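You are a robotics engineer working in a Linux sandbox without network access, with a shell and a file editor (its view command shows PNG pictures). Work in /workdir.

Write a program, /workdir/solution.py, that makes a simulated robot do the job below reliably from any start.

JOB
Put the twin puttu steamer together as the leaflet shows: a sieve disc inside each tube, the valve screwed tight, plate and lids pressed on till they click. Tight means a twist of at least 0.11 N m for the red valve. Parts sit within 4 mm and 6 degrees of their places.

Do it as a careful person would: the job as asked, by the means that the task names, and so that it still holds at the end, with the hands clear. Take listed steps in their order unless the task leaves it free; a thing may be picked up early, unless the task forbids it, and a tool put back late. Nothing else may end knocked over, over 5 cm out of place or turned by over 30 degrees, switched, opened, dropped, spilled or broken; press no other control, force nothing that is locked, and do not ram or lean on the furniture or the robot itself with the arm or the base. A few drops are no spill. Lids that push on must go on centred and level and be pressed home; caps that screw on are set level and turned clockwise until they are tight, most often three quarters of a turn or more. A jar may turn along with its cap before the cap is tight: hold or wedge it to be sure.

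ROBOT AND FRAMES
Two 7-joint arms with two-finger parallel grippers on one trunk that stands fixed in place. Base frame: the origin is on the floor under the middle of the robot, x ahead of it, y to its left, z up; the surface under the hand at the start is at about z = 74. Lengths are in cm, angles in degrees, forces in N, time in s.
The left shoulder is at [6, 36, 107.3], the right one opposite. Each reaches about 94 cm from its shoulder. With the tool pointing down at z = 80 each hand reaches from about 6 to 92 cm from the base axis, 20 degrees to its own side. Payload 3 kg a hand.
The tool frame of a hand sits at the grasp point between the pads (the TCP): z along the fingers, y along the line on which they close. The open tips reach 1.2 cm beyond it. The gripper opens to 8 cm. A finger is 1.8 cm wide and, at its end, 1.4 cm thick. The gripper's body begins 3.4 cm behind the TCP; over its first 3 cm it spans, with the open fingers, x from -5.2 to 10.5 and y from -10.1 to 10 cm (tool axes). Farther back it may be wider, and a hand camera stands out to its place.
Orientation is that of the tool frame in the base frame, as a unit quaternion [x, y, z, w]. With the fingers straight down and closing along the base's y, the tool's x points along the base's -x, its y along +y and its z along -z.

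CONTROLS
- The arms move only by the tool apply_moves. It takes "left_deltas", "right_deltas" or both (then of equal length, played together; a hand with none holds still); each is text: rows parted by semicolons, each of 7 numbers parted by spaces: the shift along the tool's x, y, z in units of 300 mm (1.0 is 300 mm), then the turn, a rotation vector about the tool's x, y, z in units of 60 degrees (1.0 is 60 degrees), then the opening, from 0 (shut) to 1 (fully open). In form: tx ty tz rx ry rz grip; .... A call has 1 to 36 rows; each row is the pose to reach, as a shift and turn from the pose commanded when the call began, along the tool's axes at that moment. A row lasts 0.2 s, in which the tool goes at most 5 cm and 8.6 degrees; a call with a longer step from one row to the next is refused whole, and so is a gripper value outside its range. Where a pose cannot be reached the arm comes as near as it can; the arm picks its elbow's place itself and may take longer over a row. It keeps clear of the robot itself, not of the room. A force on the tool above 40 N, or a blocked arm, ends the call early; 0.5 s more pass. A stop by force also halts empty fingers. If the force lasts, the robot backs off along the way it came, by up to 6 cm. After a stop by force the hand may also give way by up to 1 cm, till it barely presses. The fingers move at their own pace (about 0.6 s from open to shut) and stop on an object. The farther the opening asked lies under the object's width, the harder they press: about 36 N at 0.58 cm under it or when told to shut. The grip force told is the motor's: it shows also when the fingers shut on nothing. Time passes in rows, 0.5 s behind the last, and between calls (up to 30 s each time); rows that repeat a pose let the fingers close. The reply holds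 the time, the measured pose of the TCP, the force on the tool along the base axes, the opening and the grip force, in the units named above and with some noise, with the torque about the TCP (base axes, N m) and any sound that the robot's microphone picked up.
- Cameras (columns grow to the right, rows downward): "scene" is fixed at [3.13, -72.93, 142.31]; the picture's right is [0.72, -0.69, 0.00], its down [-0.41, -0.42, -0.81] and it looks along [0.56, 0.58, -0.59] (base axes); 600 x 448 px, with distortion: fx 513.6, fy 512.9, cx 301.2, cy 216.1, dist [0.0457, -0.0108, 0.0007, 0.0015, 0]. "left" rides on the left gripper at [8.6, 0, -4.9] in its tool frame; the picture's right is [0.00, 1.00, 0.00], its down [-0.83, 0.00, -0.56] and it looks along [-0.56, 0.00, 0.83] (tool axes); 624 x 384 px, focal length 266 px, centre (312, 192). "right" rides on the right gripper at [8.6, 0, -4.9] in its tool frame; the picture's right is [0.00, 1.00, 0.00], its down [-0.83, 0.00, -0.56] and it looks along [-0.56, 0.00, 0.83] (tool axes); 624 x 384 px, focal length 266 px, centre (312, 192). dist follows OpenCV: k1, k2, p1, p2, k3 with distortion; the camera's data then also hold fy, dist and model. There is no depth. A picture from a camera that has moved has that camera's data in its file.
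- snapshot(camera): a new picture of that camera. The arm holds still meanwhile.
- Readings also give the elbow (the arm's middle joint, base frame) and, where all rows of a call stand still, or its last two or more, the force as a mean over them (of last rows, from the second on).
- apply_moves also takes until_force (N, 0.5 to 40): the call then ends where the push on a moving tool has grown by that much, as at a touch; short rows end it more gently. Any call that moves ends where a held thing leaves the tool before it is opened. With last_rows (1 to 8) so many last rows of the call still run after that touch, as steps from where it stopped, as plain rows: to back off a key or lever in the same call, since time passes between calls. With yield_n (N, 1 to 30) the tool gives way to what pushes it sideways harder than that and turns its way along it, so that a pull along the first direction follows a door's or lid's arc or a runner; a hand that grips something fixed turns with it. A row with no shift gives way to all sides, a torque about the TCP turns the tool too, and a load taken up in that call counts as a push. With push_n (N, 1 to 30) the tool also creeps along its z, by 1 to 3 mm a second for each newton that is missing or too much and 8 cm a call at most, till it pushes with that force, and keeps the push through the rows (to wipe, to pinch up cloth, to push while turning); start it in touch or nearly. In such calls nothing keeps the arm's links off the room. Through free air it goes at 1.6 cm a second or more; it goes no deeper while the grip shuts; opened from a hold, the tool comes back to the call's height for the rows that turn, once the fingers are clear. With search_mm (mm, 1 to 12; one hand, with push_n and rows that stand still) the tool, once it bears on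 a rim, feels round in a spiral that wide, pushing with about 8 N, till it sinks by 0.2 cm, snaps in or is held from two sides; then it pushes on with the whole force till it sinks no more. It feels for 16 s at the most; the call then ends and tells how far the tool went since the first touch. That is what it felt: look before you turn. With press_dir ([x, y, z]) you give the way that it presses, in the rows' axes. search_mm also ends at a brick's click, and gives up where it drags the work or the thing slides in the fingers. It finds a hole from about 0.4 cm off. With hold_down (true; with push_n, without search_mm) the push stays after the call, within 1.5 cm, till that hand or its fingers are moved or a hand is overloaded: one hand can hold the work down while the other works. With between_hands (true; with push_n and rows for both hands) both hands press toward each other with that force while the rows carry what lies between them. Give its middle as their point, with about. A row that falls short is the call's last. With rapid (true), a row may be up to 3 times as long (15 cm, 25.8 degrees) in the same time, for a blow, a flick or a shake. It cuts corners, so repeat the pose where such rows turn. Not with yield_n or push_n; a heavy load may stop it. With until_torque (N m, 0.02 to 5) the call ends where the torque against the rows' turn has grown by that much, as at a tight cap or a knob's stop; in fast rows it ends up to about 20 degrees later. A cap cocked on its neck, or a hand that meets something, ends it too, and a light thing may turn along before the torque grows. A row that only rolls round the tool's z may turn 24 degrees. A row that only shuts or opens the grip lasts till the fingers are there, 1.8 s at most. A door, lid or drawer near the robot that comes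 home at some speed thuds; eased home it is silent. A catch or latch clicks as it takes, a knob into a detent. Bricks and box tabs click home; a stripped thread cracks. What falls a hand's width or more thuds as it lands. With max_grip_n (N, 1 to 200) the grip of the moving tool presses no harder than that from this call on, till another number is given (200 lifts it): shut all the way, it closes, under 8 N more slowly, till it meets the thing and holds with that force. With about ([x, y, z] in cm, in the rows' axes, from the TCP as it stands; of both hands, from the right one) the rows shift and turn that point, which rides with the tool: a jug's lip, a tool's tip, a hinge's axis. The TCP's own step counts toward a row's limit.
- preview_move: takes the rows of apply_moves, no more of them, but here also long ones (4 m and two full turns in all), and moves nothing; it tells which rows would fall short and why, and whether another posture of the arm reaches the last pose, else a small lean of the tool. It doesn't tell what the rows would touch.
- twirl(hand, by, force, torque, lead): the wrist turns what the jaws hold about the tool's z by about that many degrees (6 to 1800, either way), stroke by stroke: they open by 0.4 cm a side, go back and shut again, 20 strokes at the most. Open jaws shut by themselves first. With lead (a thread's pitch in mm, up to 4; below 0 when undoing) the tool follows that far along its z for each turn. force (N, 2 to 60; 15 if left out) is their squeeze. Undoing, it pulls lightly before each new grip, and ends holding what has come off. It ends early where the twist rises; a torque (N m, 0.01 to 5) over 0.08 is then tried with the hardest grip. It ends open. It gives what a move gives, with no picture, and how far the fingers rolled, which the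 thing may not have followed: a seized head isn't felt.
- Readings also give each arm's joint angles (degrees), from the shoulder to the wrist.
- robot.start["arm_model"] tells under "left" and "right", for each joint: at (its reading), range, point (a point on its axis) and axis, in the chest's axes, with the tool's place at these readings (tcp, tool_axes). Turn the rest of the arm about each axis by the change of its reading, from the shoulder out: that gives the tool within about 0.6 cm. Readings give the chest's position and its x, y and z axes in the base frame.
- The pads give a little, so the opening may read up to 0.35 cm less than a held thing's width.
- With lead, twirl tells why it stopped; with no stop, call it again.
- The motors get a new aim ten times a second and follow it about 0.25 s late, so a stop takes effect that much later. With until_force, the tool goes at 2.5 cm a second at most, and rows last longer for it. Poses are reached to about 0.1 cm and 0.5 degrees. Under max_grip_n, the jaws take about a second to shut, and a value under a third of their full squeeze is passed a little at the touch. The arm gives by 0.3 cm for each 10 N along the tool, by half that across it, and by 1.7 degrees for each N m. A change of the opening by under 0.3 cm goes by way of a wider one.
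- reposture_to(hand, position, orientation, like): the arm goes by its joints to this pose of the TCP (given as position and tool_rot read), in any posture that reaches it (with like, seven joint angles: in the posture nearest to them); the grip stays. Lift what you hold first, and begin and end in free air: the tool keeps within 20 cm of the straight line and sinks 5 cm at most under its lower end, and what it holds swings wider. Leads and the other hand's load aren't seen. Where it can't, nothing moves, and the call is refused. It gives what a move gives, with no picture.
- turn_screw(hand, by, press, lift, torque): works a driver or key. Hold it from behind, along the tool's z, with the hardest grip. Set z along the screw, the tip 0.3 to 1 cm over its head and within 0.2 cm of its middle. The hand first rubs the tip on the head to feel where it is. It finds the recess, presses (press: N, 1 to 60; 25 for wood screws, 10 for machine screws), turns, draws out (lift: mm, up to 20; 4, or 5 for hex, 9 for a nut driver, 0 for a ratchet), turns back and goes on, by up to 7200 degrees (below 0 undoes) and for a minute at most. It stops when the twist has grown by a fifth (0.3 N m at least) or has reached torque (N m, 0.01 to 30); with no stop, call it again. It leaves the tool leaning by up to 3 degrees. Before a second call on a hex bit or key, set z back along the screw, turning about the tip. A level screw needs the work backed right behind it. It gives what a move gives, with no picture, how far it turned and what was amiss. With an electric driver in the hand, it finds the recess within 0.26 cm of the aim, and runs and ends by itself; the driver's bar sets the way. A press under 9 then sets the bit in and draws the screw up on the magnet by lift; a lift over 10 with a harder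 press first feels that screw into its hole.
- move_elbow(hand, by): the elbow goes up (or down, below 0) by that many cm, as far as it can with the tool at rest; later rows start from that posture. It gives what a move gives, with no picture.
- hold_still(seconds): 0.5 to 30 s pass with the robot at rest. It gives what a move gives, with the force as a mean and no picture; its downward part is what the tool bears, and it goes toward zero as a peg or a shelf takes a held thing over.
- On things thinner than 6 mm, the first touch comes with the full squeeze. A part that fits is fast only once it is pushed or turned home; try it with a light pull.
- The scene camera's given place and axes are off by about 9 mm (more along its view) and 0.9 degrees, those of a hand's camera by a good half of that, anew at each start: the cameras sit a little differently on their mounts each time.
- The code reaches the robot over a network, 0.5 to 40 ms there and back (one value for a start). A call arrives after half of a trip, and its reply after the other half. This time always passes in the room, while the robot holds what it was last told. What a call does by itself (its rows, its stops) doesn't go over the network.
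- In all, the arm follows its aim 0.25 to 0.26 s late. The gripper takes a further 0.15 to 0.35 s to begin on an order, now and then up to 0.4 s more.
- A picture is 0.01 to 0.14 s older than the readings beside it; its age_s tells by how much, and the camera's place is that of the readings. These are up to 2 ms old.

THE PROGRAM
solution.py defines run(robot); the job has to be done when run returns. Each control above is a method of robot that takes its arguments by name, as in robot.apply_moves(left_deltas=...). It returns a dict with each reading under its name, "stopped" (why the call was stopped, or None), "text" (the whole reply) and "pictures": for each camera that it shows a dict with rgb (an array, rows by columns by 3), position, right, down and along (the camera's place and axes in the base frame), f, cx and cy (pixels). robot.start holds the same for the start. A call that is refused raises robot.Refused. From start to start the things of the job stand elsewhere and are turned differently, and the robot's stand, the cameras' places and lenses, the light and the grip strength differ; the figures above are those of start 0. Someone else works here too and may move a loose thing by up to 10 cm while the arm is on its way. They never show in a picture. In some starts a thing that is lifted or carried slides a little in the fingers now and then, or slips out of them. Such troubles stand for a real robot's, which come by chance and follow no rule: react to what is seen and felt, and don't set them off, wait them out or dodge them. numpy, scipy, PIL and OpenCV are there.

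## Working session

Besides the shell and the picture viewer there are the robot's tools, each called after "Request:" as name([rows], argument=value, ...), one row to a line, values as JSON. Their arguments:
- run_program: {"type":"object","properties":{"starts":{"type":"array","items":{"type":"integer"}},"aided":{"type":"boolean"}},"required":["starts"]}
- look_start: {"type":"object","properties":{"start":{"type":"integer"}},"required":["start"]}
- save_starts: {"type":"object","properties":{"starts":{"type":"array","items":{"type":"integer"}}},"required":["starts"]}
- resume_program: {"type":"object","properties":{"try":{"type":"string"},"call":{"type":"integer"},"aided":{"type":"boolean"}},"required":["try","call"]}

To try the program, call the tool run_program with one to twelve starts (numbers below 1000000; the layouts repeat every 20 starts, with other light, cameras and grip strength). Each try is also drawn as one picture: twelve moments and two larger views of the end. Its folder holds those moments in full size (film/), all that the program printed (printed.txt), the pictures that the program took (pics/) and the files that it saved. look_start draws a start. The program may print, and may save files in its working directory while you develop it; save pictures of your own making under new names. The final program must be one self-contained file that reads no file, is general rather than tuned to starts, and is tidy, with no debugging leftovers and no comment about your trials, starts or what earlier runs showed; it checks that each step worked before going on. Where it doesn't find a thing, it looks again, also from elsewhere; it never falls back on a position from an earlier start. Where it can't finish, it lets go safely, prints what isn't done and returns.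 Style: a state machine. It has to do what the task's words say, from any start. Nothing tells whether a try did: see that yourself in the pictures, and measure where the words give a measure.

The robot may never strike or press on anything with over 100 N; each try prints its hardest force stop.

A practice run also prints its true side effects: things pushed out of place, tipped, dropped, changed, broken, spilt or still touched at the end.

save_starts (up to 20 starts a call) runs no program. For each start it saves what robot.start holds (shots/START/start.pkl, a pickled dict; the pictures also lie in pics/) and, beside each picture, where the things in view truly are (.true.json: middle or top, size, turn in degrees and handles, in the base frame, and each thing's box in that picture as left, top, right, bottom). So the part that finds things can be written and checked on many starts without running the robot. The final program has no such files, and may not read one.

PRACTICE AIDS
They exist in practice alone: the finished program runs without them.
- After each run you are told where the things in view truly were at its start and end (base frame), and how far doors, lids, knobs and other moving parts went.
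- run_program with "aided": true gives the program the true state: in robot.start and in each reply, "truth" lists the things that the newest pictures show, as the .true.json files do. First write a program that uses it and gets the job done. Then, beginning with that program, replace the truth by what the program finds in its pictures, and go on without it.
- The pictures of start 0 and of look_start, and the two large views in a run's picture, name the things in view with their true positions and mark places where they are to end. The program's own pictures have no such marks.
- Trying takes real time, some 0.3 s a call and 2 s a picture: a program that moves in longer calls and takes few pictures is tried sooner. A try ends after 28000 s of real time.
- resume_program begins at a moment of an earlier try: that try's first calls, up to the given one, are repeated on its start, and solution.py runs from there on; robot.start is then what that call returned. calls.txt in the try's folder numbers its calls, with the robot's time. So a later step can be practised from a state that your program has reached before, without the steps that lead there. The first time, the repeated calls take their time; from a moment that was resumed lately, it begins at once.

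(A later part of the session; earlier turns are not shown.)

```bash
cd /workdir; ls; ls runs | tail -20; wc -l src/*; for d in runs/025_start*; do echo "== $d"; ls $d; grep -n -E "Trace|Error|: the|found no way|==|Not done" $d/out.txt | cut -c1-220 | head -60; done
```

```text
dev
dev.sh
mk.sh
pics
runs
shots
solution.py
src
src_018
src_aided
start0
view
018_start55
018_start56
019_start50
019_start56
019_start57
019_start58
020_start57
021_start57
022_start57
023_start56
024_start60
024_start68
024_start72
024_start74
025_start62
025_start64
025_start67
025_start71
025_start73
025_start75
   93 src/a_base.py
  190 src/b_world.py
  276 src/c_motion.py
  169 src/d_plan.py
  281 src/e_edges.py
  274 src/e_find.py
   51 src/e_truth.py
  450 src/f_job.py
   48 src/z_dev.py
 1832 total
== runs/025_start62
calls.txt
film
film.png
log.pkl
out.txt
pics
printed.txt
solution.py
14:[31 68s] == tube right None cost 0.1 [-15.  -0.  -0.] [-15.  -0.  -0.]
20:[43 122s] == lid right None cost 0.1 [-0. -0. -0.] [-0. -0. -0.]
25:[55 147s] == sieve right None cost 0.7 [15. -0. -0.] [15. -0. -0.]
29:[63 161s] grasp: the sieve is no longer where it was
102:[189 599s] == gasket right 0 cost 1.5 [45. -0. -0.] [21.  0.  0.]
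117:[207 630s] == plate left 0 cost 7.9 [-92.   0.   0.] [-143.   -0.   -0.]
135:[227 678s] == valve left 0 cost 1.3 [ 0. -0. -0.] [-54.   0.  -0.]
149:[241 712s] seat: the left hand did not reach its goal
150:[243 719s] recover: the left hand did not reach its goal
151:[244 721s] recover: the left hand did not reach its goal
152:[245 722s] recover: the left hand did not reach its goal
153:[246 723s] recover: the left hand did not reach its goal
154:[247 724s] recover: the left hand did not reach its goal
155:[248 726s] recover: the left hand did not reach its goal
156:[249 727s] recover: the left hand did not reach its goal
157:[250 728s] recover: the left hand did not reach its goal
158:[251 729s] recover: the left hand did not reach its goal
159:[252 730s] recover: the left hand did not reach its goal
160:[253 731s] recover: the left hand did not reach its goal
161:[254 733s] recover: the left hand did not reach its goal
162:[255 734s] recover: the left hand did not reach its goal
163:[256 735s] recover: the left hand did not reach its goal
164:[257 736s] recover: the left hand did not reach its goal
165:[258 737s] Not done: a valve is not fitted; a sieve is not fitted; a tube is not fitted; a lid is not fitted; the valve is not tight; the left hand did not reach its goal
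== runs/025_start64
calls.txt
film
film.png
log.pkl
out.txt
pics
printed.txt
solution.py
14:[31 66s] == tube right None cost 0.0 [45.  0. -0.] [45.  0. -0.]
20:[43 120s] == lid right None cost 0.1 [-0. -0. -0.] [-0. -0. -0.]
26:[55 146s] == sieve left None cost 6.0 [-60. -24.   0.] [-60. -24.   0.]
32:[68 178s] == valve left None cost 0.6 [-30.   0.   0.] [-30.   0.   0.]
73:[144 429s] == gasket right 0 cost 0.1 [-0. -0. -0.] [28.  0. -0.]
89:[162 463s] == plate left 0 cost 5.2 [-17.   0.   0.] [178.  -0.   0.]
106:[181 503s] == valve left None cost 5.2 [-135.  -25.   -0.] [-30.  35.  -0.]
113:[199 542s] == valve left None cost 9.5 [-30. -25.   0.] [-0. 45. -0.]
122:[217 577s] == valve left 0 cost 0.1 [-15.   0.   0.] [-31.   0.  -0.]
148:[280 717s] == sieve left 1 cost 0.1 [-45.   0.  -0.] [-34.   0.  -0.]
152:[289 733s] stopped stopped in row 10 (left hand): the held thing left the tool; the commanded pose is now the measured one
153:[289 733s] bring: the sieve slipped out of the fingers
178:[342 907s] == sieve left 0 cost 0.2 [-45.   0.  -0.] [-34.   0.  -0.]
182:[351 924s] stopped stopped in row 11 (left hand): the held thing left the tool; the commanded pose is now the measured one
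183:[351 924s] bring: the sieve slipped out of the fingers
208:[404 1098s] == sieve left 0 cost 0.3 [-45.  -0.  -0.] [-4.  0. -0.]
225:[421 1133s] == sieve left None cost 1.9 [74. 25. -0.] [30. 25. -0.]
235:[439 1173s] == sieve left None cost 2.3 [ 33. -15.  -0.] [-0. 53. -0.]
239:[447 1188s] grasp: the sieve is no longer where it was
261:[495 1345s] == sieve left None cost 3.9 [ 33. -15.  -0.] [-0. 53. -0.]
265:[503 1359s] grasp: the sieve is no longer where it was
288:[551 1510s] == sieve left None cost 5.4 [ 32. -15.  -0.] [-0. 53. -0.]
292:[559 1524s] grasp: the sieve is no longer where it was
314:[607 1678s] == sieve left None cost 6.1 [-148.   35.    0.] [  0. -33.   0.]
317:[611 1687s] approach: the sieve is no longer where it was
339:[658 1841s] == sieve left None cost 6.9 [ 32. -15.  -0.] [-0. 53. -0.]
343:[666 1856s] grasp: the sieve is no longer where it was
366:[715 2004s] == sieve left None cost 7.7 [-147.   35.    0.] [  0. -33.   0.]
368:[717 2011s] approach: the sieve is no longer where it was
== runs/025_start67
calls.txt
film
film.png
log.pkl
out.txt
pics
printed.txt
solution.py
15:[31 66s] == tube right None cost 0.3 [15. -0. -0.] [15. -0. -0.]
20:[43 121s] == lid right None cost 4.4 [ 30. -12.   0.] [ 30. -12.   0.]
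26:[55 150s] == sieve left None cost 0.1 [ 0. -0.  0.] [ 0. -0.  0.]
32:[67 177s] == valve left None cost 2.4 [-60.  -0.   0.] [-60.  -0.   0.]
78:[147 445s] == gasket right 0 cost 0.5 [15. -0.  0.] [28.  0.  0.]
94:[165 479s] == plate left 1 cost 6.6 [-16.  -0.   0.] [-15.   0.  -0.]
110:[186 523s] == valve left None cost 0.3 [24.  0.  0.] [ 0. -0.  0.]
117:[204 560s] == valve left None cost 8.0 [-180.  -25.   -0.] [-0. 45. -0.]
125:[223 600s] == valve left 0 cost 0.1 [-0.  0. -0.] [-33.   0.  -0.]
153:[287 740s] == sieve left 1 cost 2.5 [-135.    0.   -0.] [-37.   0.  -0.]
171:[304 775s] == sieve left None cost 4.2 [-57.  45.   0.] [  0. -23.   0.]
179:[323 809s] == sieve left 0 cost 0.0 [-0.  0.  0.] [-36.   0.  -0.]
195:[340 843s] == tube right 1 cost 0.1 [-0.  0.  0.] [39.  0.  0.]
212:[360 886s] choose: found no way to do the next step
231:[407 1069s] choose: found no way to do the next step
251:[454 1246s] choose: found no way to do the next step
269:[501 1419s] choose: found no way to do the next step
287:[549 1594s] choose: found no way to do the next step
305:[596 1764s] choose: found no way to do the next step
== runs/025_start71
calls.txt
film
film.png
log.pkl
out.txt
pics
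printed.txt
solution.py
16:[31 68s] == tube right None cost 0.1 [15.  0.  0.] [15.  0.  0.]
21:[41 114s] stopped stopped in row 16 (right hand): the held thing left the tool; the commanded pose is now the measured one
22:[41 114s] set_down: the tube slipped out of the fingers
56:[96 283s] == gasket right 0 cost 0.2 [-0. -0.  0.] [50.  0.  0.]
71:[113 312s] == plate left 0 cost 5.8 [44. -0.  0.] [ 5.  0. -0.]
89:[133 360s] == valve left 0 cost 0.2 [-0.  0. -0.] [-39.   0.  -0.]
92:[137 366s] approach: the valve is no longer where it was
103:[155 408s] == valve left 0 cost 4.1 [-120.  -12.    0.] [-39. -12.  -0.]
130:[219 552s] == sieve left 0 cost 1.8 [-15. -12.   0.] [-28. -12.  -0.]
146:[237 587s] == sieve left 1 cost 4.2 [-45. -12.   0.] [-28. -12.  -0.]
162:[254 618s] == tube left 0 cost 0.1 [-75.   0.   0.] [-28.   0.  -0.]
164:[256 622s] approach: the tube is no longer where it was
172:[275 671s] == tube left 0 cost 0.1 [-30.   0.  -0.] [-28.   0.  -0.]
190:[293 707s] == tube right 1 cost 0.5 [75.  0. -0.] [ 2.  0. -0.]
191:[295 717s] approach: the right hand did not reach its goal
197:[309 749s] == tube right 1 cost 0.7 [105.  -0.   0.] [ 2.  0. -0.]
198:[311 758s] approach: the right hand did not reach its goal
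204:[325 790s] == tube right 1 cost 2.0 [75.  0. -0.] [ 2.  0. -0.]
205:[327 800s] approach: the right hand did not reach its goal
211:[341 832s] == tube right 1 cost 2.2 [105.   0.  -0.] [ 2.  0. -0.]
212:[343 842s] approach: the right hand did not reach its goal
213:[344 843s] recover: the right hand did not reach its goal
214:[345 844s] recover: the right hand did not reach its goal
215:[346 845s] recover: the right hand did not reach its goal
216:[347 846s] recover: the right hand did not reach its goal
217:[348 847s] recover: the right hand did not reach its goal
218:[349 848s] recover: the right hand did not reach its goal
219:[350 849s] recover: the right hand did not reach its goal
220:[351 850s] recover: the right hand did not reach its goal
221:[352 850s] recover: the right hand did not reach its goal
222:[353 851s] recover: the right hand did not reach its goal
223:[354 852s] Not done: a tube is not fitted; a lid is not fitted; the right hand did not reach its goal
== runs/025_start73
calls.txt
film
film.png
log.pkl
out.txt
pics
printed.txt
solution.py
14:[31 67s] == tube left None cost 0.1 [-45.  -0.   0.] [-45.  -0.   0.]
20:[43 121s] == lid right None cost 0.9 [-15.  -0.  -0.] [-15.  -0.  -0.]
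26:[56 148s] == sieve left None cost 13.0 [-75. -24.   0.] [-75. -24.   0.]
28:[58 155s] approach: the sieve is no longer where it was
111:[188 607s] == gasket right 0 cost 0.1 [-0. -0.  0.] [26. -0.  0.]
126:[206 638s] == plate left 1 cost 6.3 [-47.  -0.   0.] [-94.   0.   0.]
142:[225 679s] == valve left 0 cost 0.9 [-150.    0.   -0.] [-35.   0.   0.]
170:[291 814s] == sieve left 0 cost 0.1 [-15.   0.  -0.] [-37.   0.  -0.]
187:[310 851s] == sieve left 1 cost 1.2 [-60.   0.  -0.] [-52.   0.  -0.]
191:[319 866s] stopped stopped in row 15 (left hand): the held thing left the tool; the commanded pose is now the measured one
192:[319 866s] bring: the sieve slipped out of the fingers
273:[491 1428s] choose: found no way to do the next step
300:[550 1647s] choose: found no way to do the next step
327:[608 1857s] choose: found no way to do the next step
== runs/025_start75
calls.txt
film
film.png
log.pkl
out.txt
pics
printed.txt
solution.py
14:[31 67s] == tube left None cost 0.1 [-60.  -0.   0.] [-60.  -0.   0.]
20:[44 126s] == lid right None cost 0.1 [-0. -0.  0.] [-0. -0.  0.]
25:[56 150s] == sieve left None cost 0.0 [ 0. -0.  0.] [ 0. -0.  0.]
31:[68 178s] == valve left None cost 3.7 [ 0. -0. -0.] [ 0. -0. -0.]
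33:[70 184s] approach: the valve is no longer where it was
130:[204 648s] == gasket right 0 cost 0.1 [ 0. -0. -0.] [30.  0.  0.]
145:[222 684s] == plate left 1 cost 8.1 [-69.  -0.  -0.] [-70.  -0.  -0.]
161:[241 724s] == valve left 0 cost 3.2 [-45.   0.  -0.] [-30.   0.  -0.]
187:[303 868s] == sieve left 0 cost 0.1 [0. 0. 0.] [-34.   0.  -0.]
203:[320 902s] == tube left None cost 0.8 [74. -0. -0.] [ 0. -0.  0.]
213:[342 960s] == sieve left None cost 4.8 [-87. -15.  -0.] [-0. 53. -0.]
221:[361 1003s] == sieve left 1 cost 0.2 [15.  0.  0.] [-49.   0.  -0.]
237:[378 1039s] == tube left 0 cost 0.1 [-45.   0.   0.] [-34.   0.  -0.]
254:[396 1074s] == tube left None cost 2.2 [-180.    0.   -0.] [-33.  90. -63.]
283:[459 1262s] == tube left None cost 0.4 [-2. -0. -0.] [-93.  90. -63.]
291:[478 1306s] == tube left 1 cost 0.7 [ 0.  0. -0.] [-93.  -0.  -0.]
308:[496 1344s] == lid right 0 cost 0.4 [60.  0. -0.] [26.  0.  0.]
326:[514 1382s] == lid right None cost 0.6 [  0. -15.   0.] [-0. 34. -0.]
334:[532 1417s] == lid right None cost 6.1 [ 52. -25.   0.] [-0. 49. -0.]
336:[534 1422s] approach: the lid is no longer where it was
344:[572 1536s] == lid right None cost 7.0 [-128.   55.   -0.] [  0. -19.   0.]
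351:[592 1575s] == lid right 1 cost 0.2 [ 0. -0. -0.] [42. -0. -0.]
```

```bash
cd /workdir; cat src/a_base.py src/b_world.py
```

```text
"""Assemble the twin puttu steamer with two arms and their hand cameras.

Lengths are in cm, angles in degrees, forces in N and torques in N m.  A pose is a
4 x 4 matrix.  A part's own frame has its origin in the middle of its foot, z up.
"""
import itertools
import math
from collections import Counter, namedtuple
from contextlib import suppress
from dataclasses import dataclass

import cv2
import numpy as np
from scipy.spatial.transform import Rotation

# ------------------------------------------------------------------ frames

UP = np.array([0.0, 0.0, 1.0])
DOWN = np.diag([-1.0, 1.0, -1.0, 1.0])


def pose(at=(0, 0, 0), yaw=0.0, lean=0.0, roll=0.0):
    """The pose at a point, turned about z, then about its own y and x."""
    (cz, cy, cx), (sz, sy, sx) = (f(np.radians([yaw, lean, roll])) for f in (np.cos, np.sin))
    return np.array([[cz * cy, cz * sy * sx - sz * cx, cz * sy * cx + sz * sx, at[0]],
                     [sz * cy, sz * sy * sx + cz * cx, sz * sy * cx - cz * sx, at[1]],
                     [-sy, cy * sx, cy * cx, at[2]],
                     [0.0, 0.0, 0.0, 1.0]])


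def angles(frame):
    """Yaw, lean and roll of a pose."""
    return np.degrees([math.atan2(frame[1, 0], frame[0, 0]),
                       -math.asin(np.clip(frame[2, 0], -1, 1)),
                       math.atan2(frame[2, 1], frame[2, 2])])


def inverse(frame):
    return np.linalg.inv(frame)


def carry(frame, points):
    """Points given in a frame, expressed in that frame's parent."""
    return np.asarray(points, float) @ frame[:3, :3].T + frame[:3, 3]


def shifted(frame, by):
    moved = frame.copy()
    moved[:3, 3] += by
    return moved


def raised(frame, by):
    return shifted(frame, by * UP)


def at_height(frame, height):
    return raised(frame, height - frame[2, 3])


def ring(radius, count):
    """Points spread evenly round a level circle."""
    turns = np.linspace(0, 2 * math.pi, count, endpoint=False)
    return radius * np.column_stack([np.cos(turns), np.sin(turns), 0 * turns])


def turn_vector(frame):
    return Rotation.from_matrix(frame[:3, :3]).as_rotvec(degrees=True)


def gap(one, other):
    """Distance and angle between two poses."""
    step = inverse(one) @ other
    return np.linalg.norm(step[:3, 3]), np.linalg.norm(turn_vector(step))


def apart(one, other):
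    """Distance between two poses, seen from above."""
    return math.hypot(*(one[:2, 3] - other[:2, 3]))


def tilt(frame):
    return math.degrees(math.acos(np.clip(frame[2, 2], -1, 1)))


def unit(vector):
    return vector / (np.linalg.norm(vector, axis=-1, keepdims=True) + 1e-9)


def wrap(angle, middle=0.0):
    return (angle - middle + 180) % 360 - 180 + middle


# ------------------------------------------------------------------ the steamer's parts

TABLE = 74.0
SOCKETS = ((3.825, 0.0), (-3.825, 0.0))
NIPPLE = (0.0, -5.8)
HANDLE = namedtuple('Handle', 'middle half_width height')(11.0, 2.4, 6.1)

Solid = namedtuple('Solid', 'radius low high bore at', defaults=(-1.0, (0.0, 0.0)))

# A way for a part to lie after a fall: how it leans, the height on its axis where it is then held,
# by how much it is turned to set it on its way up, and the openings for that (as in Kind).
Fall = namedtuple('Fall', 'lean grip turn width opening')


@dataclass(frozen=True)
class Kind:
    """What the leaflet's parts measure, and how each is held and seated."""
    name: str
    count: int
    solids: tuple
    holds: tuple = ()        # (x, y, z, yaw) of the grasp point in the part's frame
    width: tuple = (0, 0)    # the opening reads between these when the part is held
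    opening: float = 8.0     # to reach round the part
    release: float = 8.0     # to let go of it in its seat
    seat: float = 0.0        # its foot when it is home, over the pot's foot
    entry: float = 0.0       # its foot over the seat where it may first touch
    slack: float = 0.5       # it has gone in if it stops no higher than this over the seat
    presses: tuple = ()      # the forces that are tried till it clicks
    pegged: bool = False     # whether it goes over a close-fitting peg
    falls: tuple = ()
    round: bool = True

    @property
    def radius(self):
        return max(solid.radius + math.hypot(*solid.at) for solid in self.solids)

    @property
    def height(self):
        return max((solid.high for solid in self.solids), default=0.0)


POT = Kind('pot', 1, (Solid(9.0, 1.0, 7.0, 8.0), Solid(8.2, 7.0, 9.5, 7.5),
                      *(Solid(2.9, 5.4, 6.4, at=(x, 0.0)) for x in (-9.9, 9.9))), round=False)
GASKET = Kind('gasket', 1, (Solid(8.2, 1.2, 1.45, 7.0), Solid(7.2, 0.0, 1.45, 7.0)),
              holds=((0, 7.58, 1.6, 0), (0, -7.58, 1.6, 0)), width=(0.8, 1.5),
              opening=3.6, release=2.8, seat=8.3, entry=1.2, slack=1.15)
PLATE = Kind('plate', 1, (Solid(8.2, 1.2, 1.5), Solid(6.9, 0.0, 1.2), Solid(0.35, 1.5, 2.7, at=NIPPLE),
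                          *(Solid(3.05, 1.5, 3.6, 2.95, at) for at in SOCKETS)),
             holds=tuple((x, y, 3.0, yaw + skew) for x, y in SOCKETS for yaw in (0, 180) for skew in (0, -20, 20)),
             width=(5.7, 6.3), seat=8.6, entry=1.2, slack=0.7, presses=(25.0, 33.0), round=False)
VALVE = Kind('valve', 1, (Solid(1.25, 0.65, 2.6), Solid(0.8, 0.0, 0.65)),
             holds=((0, 0, 1.9, 0),), width=(2.1, 2.75), opening=5.5, release=3.6,
             seat=10.5, entry=1.0, slack=0.45, pegged=True,
             falls=(Fall(90, 1.7, 70, (2.1, 2.8), 5.5), Fall(180, 1.7, 60, (2.1, 2.8), 5.5)))
SIEVE = Kind('sieve', 2, (Solid(2.2, 0.0, 0.35), Solid(0.8, 0.35, 3.5)),
             holds=((0, 0, 3.1, 0),), width=(1.2, 1.7), opening=5.0, release=2.2,
             seat=10.1, entry=2.1, slack=0.4, pegged=True,
             falls=(Fall(113, 2.5, 68, (1.2, 1.8), 5.0),))
TUBE = Kind('tube', 2, (Solid(2.55, 0.0, 13.5, 2.45), Solid(2.75, 6.1, 10.55, 2.45)),
            holds=((0, 0, 11.8, 0),), width=(4.9, 5.65), release=7.0, seat=10.1, entry=3.6,
            falls=(Fall(90, 11.8, 90, (4.7, 5.65), 8.0), Fall(180, 1.7, 90, (4.7, 5.65), 8.0)))
LID = Kind('lid', 2, (Solid(2.85, 0.0, 1.15), Solid(1.0, 1.85, 3.0)),
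           holds=((0, 0, 2.7, 0),), width=(1.7, 2.15), opening=5.5, release=4.0,
           seat=22.7, entry=0.9, slack=0.45, presses=(6.0, 8.0),
           falls=(Fall(131, 0.55, 74, (5.2, 6.0), 8.0), Fall(180, 0.55, 49, (5.2, 6.0), 8.0)))
LEAFLET = Kind('leaflet', 1, (), round=False)
ORDER = (GASKET, PLATE, VALVE, SIEVE, TUBE, LID)


class Part:
    def __init__(self, kind, frame):
        self.kind = kind
        self.pose = frame
        self.slot = None       # its place in the steamer once it is fitted
        self.perched = False   # whether it rests on some other thing

    @property
    def middle(self):
        return carry(self.pose, self.kind.height / 2 * UP)

    @property
    def fall(self):
        """The way it lies, or None if it is the right way up."""
        return next((fall for fall in self.kind.falls if abs(fall.lean - tilt(self.pose)) < 23), None)

    def outline(self):
        """Points round the part, in its own frame."""
        return np.vstack([ring(solid.radius, 12) + (*solid.at, z)
                          for solid in self.kind.solids for z in (solid.low, solid.high)])

    def columns(self):
        """Upright cylinders (x, y, radius, top) that cover the part."""
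        slant = math.sin(math.radians(tilt(self.pose)))
        found = []
        for solid in self.kind.solids:
            steps = 2 + int(slant * (solid.high - solid.low) / 2)
            axis = carry(self.pose, [(*solid.at, z) for z in np.linspace(solid.high, solid.low, steps)])
            for x, y, z in axis[:1] if tilt(self.pose) < 6 else axis:
                found.append((x, y, solid.radius, z + solid.radius * slant))
        return found


def resting(kind, lean=0.0, yaw=0.0, at=(0, 0, TABLE)):
    """The pose of a part that leans like this on a surface, with its middle over a point of it."""
    part = Part(kind, pose(lean=lean))
    lowest = carry(part.pose, part.outline())[:, 2].min()
    return pose(at, yaw) @ shifted(part.pose, (-part.middle[0], 0, -lowest))


class Leaflet(Part):
    """The standing card: its pose is the middle of its front edge, x pointing into it."""
    HALF_WIDTH, HEIGHT, SLOPE = 21.0, 26.5, math.radians(30)

    def __init__(self, frame):
        super().__init__(LEAFLET, frame)

    def distance(self, points):
        x, y, z = carry(inverse(self.pose), points).T
        face = z * math.sin(self.SLOPE) - x * math.cos(self.SLOPE)
        return np.maximum.reduce([face, -x, np.abs(y) - self.HALF_WIDTH, z - self.HEIGHT])


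class Obstacles:
    """Things as columns standing on the table, so that going straight up is always safe."""

    def __init__(self, parts, leaflet=None):
        self.columns = np.array([column for part in parts for column in part.columns()], float).reshape(-1, 4)
        self.leaflet = leaflet

    def distance(self, points):
        x, y, radius, top = self.columns.T
        side = np.hypot(points[:, :1] - x, points[:, 1:2] - y) - radius
        above = points[:, 2:] - top
        both = np.where((side > 0) & (above > 0), np.hypot(side, above), np.maximum(side, above))
        nearest = both.min(axis=1, initial=99.0)
        return np.minimum(nearest, self.leaflet.distance(points)) if self.leaflet else nearest


class World:
    """Where everything was last seen."""

    def __init__(self):
        self.pot = None
        self.leaflet = None
        self.parts = []

    def things(self, without=()):
        return [part for part in [self.pot] + self.parts if part and part not in without]

    def obstacles(self, without=()):
        return Obstacles(self.things(without), self.leaflet)

    def loose(self, kind=None):
        return [part for part in self.parts if part.slot is None and kind in (None, part.kind)]

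    def missing(self, kind):
        return kind.count - sum(part.kind is kind for part in self.parts)

    def fitted(self, kind, slot=None):
        return next((part for part in self.steamer() if part.kind is kind and slot in (None, part.slot)), None)

    def steamer(self):
        return self.things(self.loose())

    def open_slots(self, kind):
        """Where a part of this kind is still wanted; the plate's two ways round are its slots."""
        if kind is PLATE:
            return [] if self.fitted(PLATE) else [0, 1]
        return [slot for slot in range(kind.count) if not self.fitted(kind, slot)]

    def next_kind(self):
        return next((kind for kind in ORDER if self.open_slots(kind)), None)

    def sits(self, part, slot):
        """Whether a part is in this seat, level and right down."""
        seat, points = self.seat(part.kind, slot), part.outline()
        rise = (carry(part.pose, points) - carry(seat, points))[:, 2].max()
        angle = tilt(part.pose) if part.kind.round else gap(part.pose, seat)[1]
        return apart(part.pose, seat) < 0.45 and rise < 0.5 and angle < 5

    def seat(self, kind, slot):
        """The pose that a part has when it is home."""
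        if kind in (GASKET, PLATE):
            return self.pot.pose @ pose((0, 0, kind.seat), 180 * slot)
        if kind is LID:
            return self.fitted(TUBE, slot).pose @ pose((0, 0, LID.seat - TUBE.seat))
        at = NIPPLE if kind is VALVE else SOCKETS[slot]
        return self.fitted(PLATE).pose @ pose((*at, kind.seat - PLATE.seat))
```

```bash
cd /workdir; cat src/c_motion.py src/d_plan.py
```

```text
# ------------------------------------------------------------------ the robot

FULL_OPENING = 8.0
TIP = 1.2
CAMERA_MOUNT = np.array([8.6, 0.0, -4.9])
CAMERA_ALONG = np.array([-0.562, 0.0, 0.827])


def box_points(low, high, spacing):
    """Points on the faces of a box."""
    axes = [np.linspace(a, b, 1 + math.ceil((b - a) / spacing)) for a, b in zip(low, high)]
    grid = np.array(list(itertools.product(*axes)))
    return grid[(np.isclose(grid, low) | np.isclose(grid, high)).any(axis=1)]


HAND = np.vstack([box_points((-2.2, -10.2, -11.5), (2.2, 10.2, -3.4), 2.0),     # body
                  box_points((-5.2, -1.8, -9.2), (-2.2, 1.8, -5.2), 2.0),       # box on its back
                  box_points((6.8, -1.9, -9.6), (11.2, 1.9, -4.9), 2.0),        # camera
                  box_points((2.2, -0.6, -11.0), (6.8, 0.6, -8.0), 2.5),        # camera's stalk
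                  box_points((-4.2, -4.2, -30.0), (4.2, 4.2, -11.5), 4.2)])     # wrist
LINK_RADIUS = 6.5
PARKING = np.array([42.0, 46.0, TABLE + 32])     # of the left hand


def finger_boxes(opening):
    """Lowest and highest corners of the boxes that make up both fingers, in the tool's frame."""
    boxes = []
    for inner, outer, back, front in ((0.0, 1.4, -0.9, TIP), (0.5, 2.0, -2.0, -0.9), (1.0, 2.6, -3.4, -2.0)):
        near, far = opening / 2 + inner, opening / 2 + outer
        boxes += [((-0.9, near, back), (0.9, far, front)), ((-0.9, -far, back), (0.9, -near, front))]
    return boxes


def finger_points(opening):
    return np.array([corner for box in finger_boxes(opening) for corner in itertools.product(*zip(*box))])


class Mishap(Exception):
    """Something did not go as planned."""


class OutOfReach(Mishap):
    """The arm has come only near a pose."""


class Link:
    """The calls to the robot, with its latest readings."""

    def __init__(self, robot):
        self.robot = robot
        self.readings = dict(robot.start)
        self.clicks = 0      # how many latches have been heard to take, less those heard to let go
        self.last_arm = None

    def call(self, name, **arguments):
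        try:
            reply = getattr(self.robot, name)(**arguments)
        except self.robot.Refused as refusal:
            raise Mishap(f'{name} was refused: {refusal}') from refusal
        self.readings.update(reply)
        heard = str(reply.get('heard'))
        self.clicks += heard.count('snap') - heard.count('pop')
        return reply


Posture = namedtuple('Posture', 'strain links')


class Arm:
    UPPER_ARM, FOREARM, HUB, OFFSET, CRANK = 32.66, 39.28, 20.7, 8.8, math.radians(12.1)
    ROW_SHIFT, ROW_TURN, ROWS = 30.0, 60.0, 36

    def __init__(self, link, name):
        self.link, self.name = link, name
        self.side = 1 if name == 'left' else -1
        model = link.readings['arm_model'][name]
        self.shoulder = np.array(link.readings['chest position']) + model['point'][0]
        self.twist_range = sorted(self.side * limit for limit in model['range'][6])
        self.parking = pose(PARKING * (1, self.side, 1)) @ DOWN
        self.rest = list(self.joints)
        self.opening = FULL_OPENING
        self.load = None     # the held part
        self.hold = None     # its pose in the tool's frame
        self.span = None     # its width between the fingers
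        self.aim = self.pose
        self.shunned = []    # aims that came to nothing

    def reading(self, what):
        return self.link.readings[f'{self.name}_{what}']

    @property
    def pose(self):
        frame = pose(self.reading('position'))
        frame[:3, :3] = Rotation.from_quat(self.reading('tool_rot')).as_matrix()
        return frame

    @property
    def joints(self):
        return self.reading('joint angles')

    @property
    def width(self):
        return self.reading('gripper_width')

    def held(self):
        """The held part where it is now."""
        return Part(self.load.kind, self.pose @ self.hold)

    def bearing(self, frame):
        x, y = frame[:2, 3] - self.shoulder[:2]
        return math.degrees(math.atan2(y, x))

    def heading(self, frame):
        """Yaw, lean and roll of a tool pose, with the yaw in the turn that the wrist allows."""
        yaw, lean, roll = angles(frame @ DOWN)
        return np.array([wrap(yaw, self.bearing(frame) + np.mean(self.twist_range)), lean, roll])

    def posture(self, frame):
        """The easiest way for the arm to stand at a tool pose: the elbow up, the wrist off its limits."""
        low, high = self.twist_range
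        twist = np.tile(np.arange(low + 12, high - 12, 1.0), 2)
        back = -frame[:3, 2]
        across = np.outer(np.cos(np.radians(twist)), frame[:3, 0]) + np.outer(np.sin(np.radians(twist)), frame[:3, 1])
        wrist = frame[:3, 3] + self.HUB * back + self.OFFSET * across
        reach = np.linalg.norm(self.shoulder - wrist, axis=1)
        inward = (self.shoulder - wrist) / reach[:, None]
        corner = np.arccos(np.clip((self.FOREARM ** 2 + reach ** 2 - self.UPPER_ARM ** 2)
                                   / (2 * self.FOREARM * reach), -1, 1))
        along, sideways = inward @ back, (inward * across).sum(axis=1)
        ratio = np.cos(corner + self.CRANK) / np.hypot(along, sideways)
        bend = np.arctan2(sideways, along) + np.repeat([1, -1], len(twist) // 2) * np.arccos(np.clip(ratio, -1, 1))
        forearm = np.outer(np.cos(bend), back) + np.sin(bend)[:, None] * across
        bulge = unit(forearm - (forearm * inward).sum(axis=1)[:, None] * inward)
        swivel = np.degrees(np.arccos(np.clip(bulge[:, 2] / np.sqrt(1 - inward[:, 2] ** 2), -1, 1)))
        roll = np.degrees(np.arccos(np.clip((np.cross(bulge, inward) * np.cross(back, across)).sum(axis=1), -1, 1)))
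        bend = wrap(np.degrees(bend), 73)
        strain = (swivel / 12 + (roll / 70) ** 2 + np.abs(twist) / 120
                  + np.maximum(0, 40 - np.minimum(twist - low, high - twist)) / 15
                  + np.maximum(0, reach - 66) / 2 + np.maximum(0, 28 - reach) / 2)
        strain[(np.abs(ratio) > 1) | (reach > 70.8) | (reach < 23.5) | (bend < -22) | (bend > 168)
               | (roll > 140) | (swivel > 50)] = math.inf
        best = np.argmin(strain if strain.min() < math.inf else reach)
        elbow = wrist[best] + self.FOREARM * (math.cos(corner[best]) * inward[best] + math.sin(corner[best]) * bulge[best])
        return Posture(strain[best], np.linspace(wrist[best], elbow, 6))

    def rows(self, start, frames, openings):
        rows = []
        for frame, opening in zip(frames, itertools.chain(openings, itertools.repeat(self.opening))):
            step = inverse(start) @ frame
            row = [*step[:3, 3] / self.ROW_SHIFT, *turn_vector(step) / self.ROW_TURN, opening / FULL_OPENING]
            rows.append(' '.join(f'{value:.5f}' for value in row))
        return {f'{self.name}_deltas': '; '.join(rows)}

    def play(self, frames, rest=1, openings=(), **options):
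        """Go through poses, one to a row.  Returns why the robot stopped early, or None."""
        start, frames = self.pose, list(frames) + [frames[-1]] * rest
        self.link.last_arm, self.aim = self, frames[-1]
        while frames:
            count = 1
            while count < min(len(frames), self.ROWS) and gap(start, frames[count])[1] < 172:
                count += 1
            stopped = self.link.call('apply_moves', **self.rows(start, frames[:count], openings), **options)['stopped']
            if self.load and self.width < self.span - 0.7:
                lost, self.load = self.load, None
                raise Mishap(f'the {lost.kind.name} slipped out of the fingers')
            if stopped:
                return stopped
            start, frames = frames[count - 1], frames[count:]
        return None

    def line(self, start, goal, speed, turn=8.0):
        """Poses from one to another that gather and lose speed gently."""
        first, last = self.heading(start), self.heading(goal)
        need = max(np.linalg.norm(goal[:3, 3] - start[:3, 3]) / speed, np.linalg.norm(last - first) / turn)
        count = math.ceil(need) + 2 if need > 0.4 else 1
        steps = np.array([min(k + 1, count - k, 3) for k in range(count)])
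        return [pose(start[:3, 3] + share * (goal[:3, 3] - start[:3, 3]), *(first + share * (last - first))) @ DOWN
                for share in steps.cumsum() / steps.sum()]

    def glide(self, goal, speed=2.0):
        self.follow(self.line(self.pose, goal, speed))

    def follow(self, frames):
        """Go through free air to the last of these poses."""
        stopped = self.play(frames)
        distance, angle = gap(self.pose, frames[-1])
        if stopped:
            raise Mishap(f'the {self.name} hand was {stopped}')
        if distance > 2.0 or angle > 5.0:
            raise OutOfReach(f'the {self.name} hand did not reach its goal')

    def settle(self, goal):
        """Work off what is left of a move."""
        for _ in range(2):
            distance, angle = gap(self.pose, goal)
            if distance > 0.15 or angle > 0.6:
                self.glide(goal, 1.0)

    def lower(self, goal, force, step):
        """Go down over a pose and to it, until something pushes back.  Returns whether it did."""
        depth = self.pose[2, 3] - goal[2, 3]
        heights = np.linspace(depth, 0, 1 + max(1, math.ceil(depth / step)))[1:]
        return bool(self.play([raised(goal, height) for height in heights], until_force=force))

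    def descend(self, goal, force=4.0):
        """Come down to a pose beside or round a thing, feeling for anything in the way."""
        self.glide(raised(goal, 2.8))
        if not self.lower(goal, force, 0.4):
            self.settle(goal)
        elif self.pose[2, 3] > goal[2, 3] + 0.4:
            raise Mishap(f'the {self.name} fingers met something on their way down')

    def press(self, force):
        """Press on what the tool bears on, up to this force in all."""
        self.lower(raised(self.pose, -2.1), max(force - self.reading('contact_force')[2], 2.0), 0.062)

    def feel_round(self, middle):
        """Bear lightly on a peg and circle over it, wider and wider.  Returns whether the tool has sunk."""
        top = self.pose[2, 3]
        for radius in (0.09, 0.17, 0.25, 0.33):
            level = at_height(middle, self.pose[2, 3])
            self.play([shifted(level, point) for point in ring(radius, round(90 * radius) + 1)] + [level],
                      rest=2, push_n=2, press_dir=(-level[2, :3]).tolist())
            if self.pose[2, 3] < top - 0.2:
                return True
        return False

    def take(self, part):
        self.load, self.hold, self.span = part, inverse(self.pose) @ part.pose, self.width

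    def grip(self, opening):
        self.opening = opening
        self.play([self.pose], rest=2)

    def shut_on(self, name, least, most):
        """Shut the fingers, in small steps over the widths where they should meet the thing."""
        steps = np.arange(most + 0.2, least - 0.5, -0.4)
        self.opening = 0.0
        self.play([self.pose] * len(steps), rest=2, openings=steps)
        if not least < self.width < most:
            raise Mishap(f'the fingers shut to {self.width} cm on the {name}')

    def room(self, frame, obstacles, opening=None):
        """Least distance of the hand and forearm, and of the fingers, from the things about."""
        hand = carry(frame, HAND)
        fingers = carry(frame, finger_points(self.opening if opening is None else opening))
        links = self.posture(frame).links
        return (min(obstacles.distance(hand).min(), hand[:, 2].min() - TABLE,
                    obstacles.distance(links).min() - LINK_RADIUS, links[:, 2].min() - TABLE - LINK_RADIUS),
                obstacles.distance(fingers).min())

    def clear_height(self, frame, obstacles):
        """The least height at which the hand and its load clear everything, at this place and turn."""
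        low, high = TABLE, TABLE + 42
        while high - low > 0.5:
            trial = at_height(frame, (low + high) / 2)
            room = min(self.room(trial, obstacles))
            if self.load:
                load = carry(trial @ self.hold, self.load.outline())
                room = min(room, obstacles.distance(load).min() + 0.7, load[:, 2].min() - TABLE + 0.7)
            low, high = (low, trial[2, 3]) if room > 2.5 else (trial[2, 3], high)
        return high

    def travel(self, goal, obstacles):
        """Go over the things in the way: an empty hand at one height, a load slowly and as low as it can."""
        start = self.pose
        speed, ramp = (1.6, 2.0) if self.load else (4.6, 0.0)
        way = [start] + self.line(start, at_height(goal, start[2, 3]), speed)
        needs = np.array([self.clear_height(frame, obstacles) for frame in way])
        needs[[0, -1]] = np.maximum(needs[[0, -1]], (start[2, 3], goal[2, 3]))
        rows = np.arange(len(way))
        heights = (needs - ramp * np.maximum(0, np.abs(rows[:, None] - rows) - 2)).max(axis=1)
        way = [at_height(frame, height) for frame, height in zip(way, heights)]
        self.follow(self.line(start, way[0], speed) + way[1:] + self.line(way[-1], goal, speed))


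# ------------------------------------------------------------------ planning

LEANS = (0, 12, -12, 24, -24, 36, -36)
SPINS = range(0, 360, 15)
LOOK_HEIGHT = 9.0

# pick is the part's pose, turned about its axis to suit the grasp (the tool's pose in that frame).  place is
# where it is to go: in the frame of its seat in that slot or, without a slot, in the base frame.
Transfer = namedtuple('Transfer', 'cost arm part pick grasp slot place')
Target = namedtuple('Target', 'slot places cost', defaults=(0.0,))
Tightening = namedtuple('Tightening', 'cost turner holder wedge')


def crowds(arm, frame, links):
    """Whether the hand or the forearm would come near the other arm where that is parked."""
    for points, least in ((carry(frame, HAND), 14.5), (links, 12 + LINK_RADIUS)):
        beyond = (points[:, :2] * (1, -arm.side) - PARKING[:2]) * (1, -1)
        if np.hypot(*np.maximum(beyond, 0).T).min() < least:
            return True
    return False


def strain(arm, frame, above=0.0):
    """What a tool pose costs the arm, if it must also get this far above it; infinite beyond its limits."""
    posture = arm.posture(frame)
    if posture.strain == math.inf or crowds(arm, frame, posture.links):
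        return math.inf
    failures = sum(apart(frame, aim) < 5 and gap(frame, aim)[1] < 20 for aim in arm.shunned)
    return max(posture.strain, arm.posture(raised(frame, above)).strain) + 1.5 * failures


def pose_cost(arm, frame, opening, obstacles, own, above):
    """Strain plus the risk of touching; own holds what the fingers, but not the hand, may come near."""
    points = carry(frame, HAND)
    cost = strain(arm, frame, above) if points[:, 2].min() > TABLE + 1.0 else math.inf
    if cost == math.inf:
        return cost
    hand, fingers = arm.room(frame, obstacles, opening)
    if hand < 1.0 or fingers < 0.4 or own.distance(points).min() < 0.4:
        return math.inf
    return cost + max(0, 3.5 - hand) + max(0, 1.5 - fingers)


def cheapest(arm, frames, grasp, opening, obstacles, own, above):
    """The least cost of holding a part in one of these poses, and that pose's number."""
    return min((pose_cost(arm, frame @ grasp, opening, obstacles, own, above), k) for k, frame in enumerate(frames))


def grasps(part):
    """Tool poses in the part's frame, each with what it costs."""
    if part.fall:
        rest = resting(part.kind, part.fall.lean)
        for yaw, lean in itertools.product((0, 180), (0, *range(-35, 76, 10))):
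            tool = pose(carry(rest, part.fall.grip * UP), yaw, lean) @ DOWN
            lowest = carry(tool, finger_points(0))[:, 2].min()
            yield inverse(rest) @ raised(tool, max(0, TABLE + 0.2 - lowest)), abs(lean) / 30
        return
    for lift, (x, y, z, yaw), lean in itertools.product((0, 0.4)[:1 + part.perched], part.kind.holds, LEANS):
        angle = math.radians(lean)
        corner = TIP * (math.cos(angle) - 1) + 0.9 * abs(math.sin(angle))
        grasp = pose((x, y, z + corner + lift), yaw, lean) @ DOWN
        hides_seat = x * grasp[0, 0] < 0
        yield grasp, abs(lean) / 8 + abs(wrap(2 * yaw)) / 80 + 1.5 * hides_seat + 3 * lift


def beneath(world, kind, slot):
    """The fitted parts that the fingers come near by design when this part is seated."""
    shared = [part for part in world.steamer() if part.kind in (POT, GASKET, PLATE)]
    return shared + [part for part in world.steamer() if part.slot == slot and part.kind in (SIEVE, TUBE)
                     and kind is not VALVE]


def seat_target(kind, slot, cost=0.0):
    return Target(slot, [pose(yaw=spin) for spin in (SPINS if kind.round else (0,))], cost)


def table_target(kind, spot, lean=0.0):
    return Target(None, [resting(kind, lean, spin, spot) for spin in SPINS[::2]])


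def placing(world, arm, part, grasp, target, without=()):
    """The least cost of having a part at a target with this grasp, and the place for that."""
    if target.slot is None:
        base, near, opening = np.eye(4), [], (part.fall or part.kind).opening
    else:
        base, near, opening = world.seat(part.kind, target.slot), beneath(world, part.kind, target.slot), part.kind.release
    frames = [base @ place for place in target.places]
    own = Obstacles(near + ([] if part.fall else [Part(part.kind, frames[0])]))
    cost, k = cheapest(arm, frames, grasp, opening, world.obstacles([part, *near, *without]), own, 8.0)
    return cost + target.cost, target.places[k]


def plan_transfer(world, arms, part, targets, without=()):
    """The cheapest way to take a part to one of the targets."""
    best = None
    around, own = world.obstacles([part, *without]), Obstacles([] if part.fall else [part])
    spins = SPINS if part.kind.round and not 45 < tilt(part.pose) < 160 else (0,)
    picks = [part.pose @ pose(yaw=spin) for spin in spins]
    for arm, (grasp, cost) in itertools.product(arms, grasps(part)):
        if best and cost >= best.cost:
            continue
        picking, k = cheapest(arm, picks, grasp, (part.fall or part.kind).opening, around, own, 14.0)
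        for target in targets if picking < math.inf else ():
            more, place = placing(world, arm, part, grasp, target, without)
            if cost + picking + more < (best.cost if best else math.inf):
                best = Transfer(cost + picking + more, arm, part, picks[k], grasp, target.slot, place)
    return best


def vantage(point, distance, yaw, lean):
    """The tool pose from which the hand's camera looks at a point from this far."""
    frame = pose(point, yaw, lean) @ DOWN
    return frame @ pose(-CAMERA_MOUNT - distance * CAMERA_ALONG)


def wedges():
    """Tool poses in the pot's frame with the shut fingers beside a handle, where they stop it turning clockwise."""
    tips = np.array(list(itertools.product((-0.9, 0.9), (-1.4, 1.4), (-0.9, TIP))))
    for yaw, skew, lean in itertools.product((0, 180), range(-40, 41, 10), (-16, -22, -28, -35, -43, -52)):
        frame = pose((-HANDLE.middle, 0, HANDLE.height), skew, lean) @ DOWN
        frame[1, 3] = HANDLE.half_width + 0.25 - carry(frame, tips)[:, 1].min()
        yield pose(yaw=yaw) @ frame, abs(skew) / 40


def plan_tightening(world, arms, plate, without=()):
    """Which hand turns the valve, and where the other one wedges a handle of the pot."""
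    best = None
    around = world.obstacles([*world.steamer(), *without])
    steamer = Obstacles(world.steamer() + [Part(PLATE, plate)])
    valve = plate @ pose((*NIPPLE, VALVE.seat - PLATE.seat))
    for turner, holder in itertools.permutations(arms):
        turning = pose(carry(valve, VALVE.holds[0][:3]), turner.bearing(valve)) @ DOWN
        sweep = np.vstack([carry(turning @ pose(yaw=yaw), HAND) for yaw in range(0, 360, 20)])
        effort = strain(turner, turning, 10.0)
        if effort == math.inf or around.distance(sweep).min() < 1.0:
            continue
        turner_links = turner.posture(turning).links

        def off_sweep(points):
            side = np.hypot(*(points[:, :2] - valve[:2, 3]).T) - np.hypot(*HAND[:, :2].T).max()
            return np.maximum(side, sweep[:, 2].min() - points[:, 2]).min()
        for wedge, cost in wedges():
            frame = world.pot.pose @ wedge
            hand, links = carry(frame, HAND), holder.posture(frame).links
            room = min(off_sweep(hand), off_sweep(links) - LINK_RADIUS,
                       nearest(links, turner_links) - 2 * LINK_RADIUS, nearest(turner_links, hand) - LINK_RADIUS)
            if room > 1.5:
                cost += effort + pose_cost(holder, frame, 0.0, around, steamer, 12.0) + max(0, 5 - room)
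                if cost < (best.cost if best else math.inf):
                    best = Tightening(cost, turner, holder, wedge)
    return best


def nearest(points, others):
    return np.linalg.norm(points[:, None] - others[None], axis=2).min()


def free_spots(world, part):
    """Points on the table with room for a part, the roomiest and nearest first."""
    grid = np.array([(x, y, TABLE) for x in np.arange(40, 73, 4.0) for y in np.arange(-44, 45, 4.0)])
    room = world.obstacles([part]).distance(grid) - max(part.kind.radius, part.kind.height / 2 if part.fall else 0)
    merit = np.minimum(room, 12) - 0.08 * np.linalg.norm(grid - part.middle, axis=1)
    spots = []
    for index in np.argsort(-merit):
        if room[index] > 3 and all(np.linalg.norm(grid[index] - spot) > 9 for spot in spots):
            spots.append(grid[index])
    return spots
```

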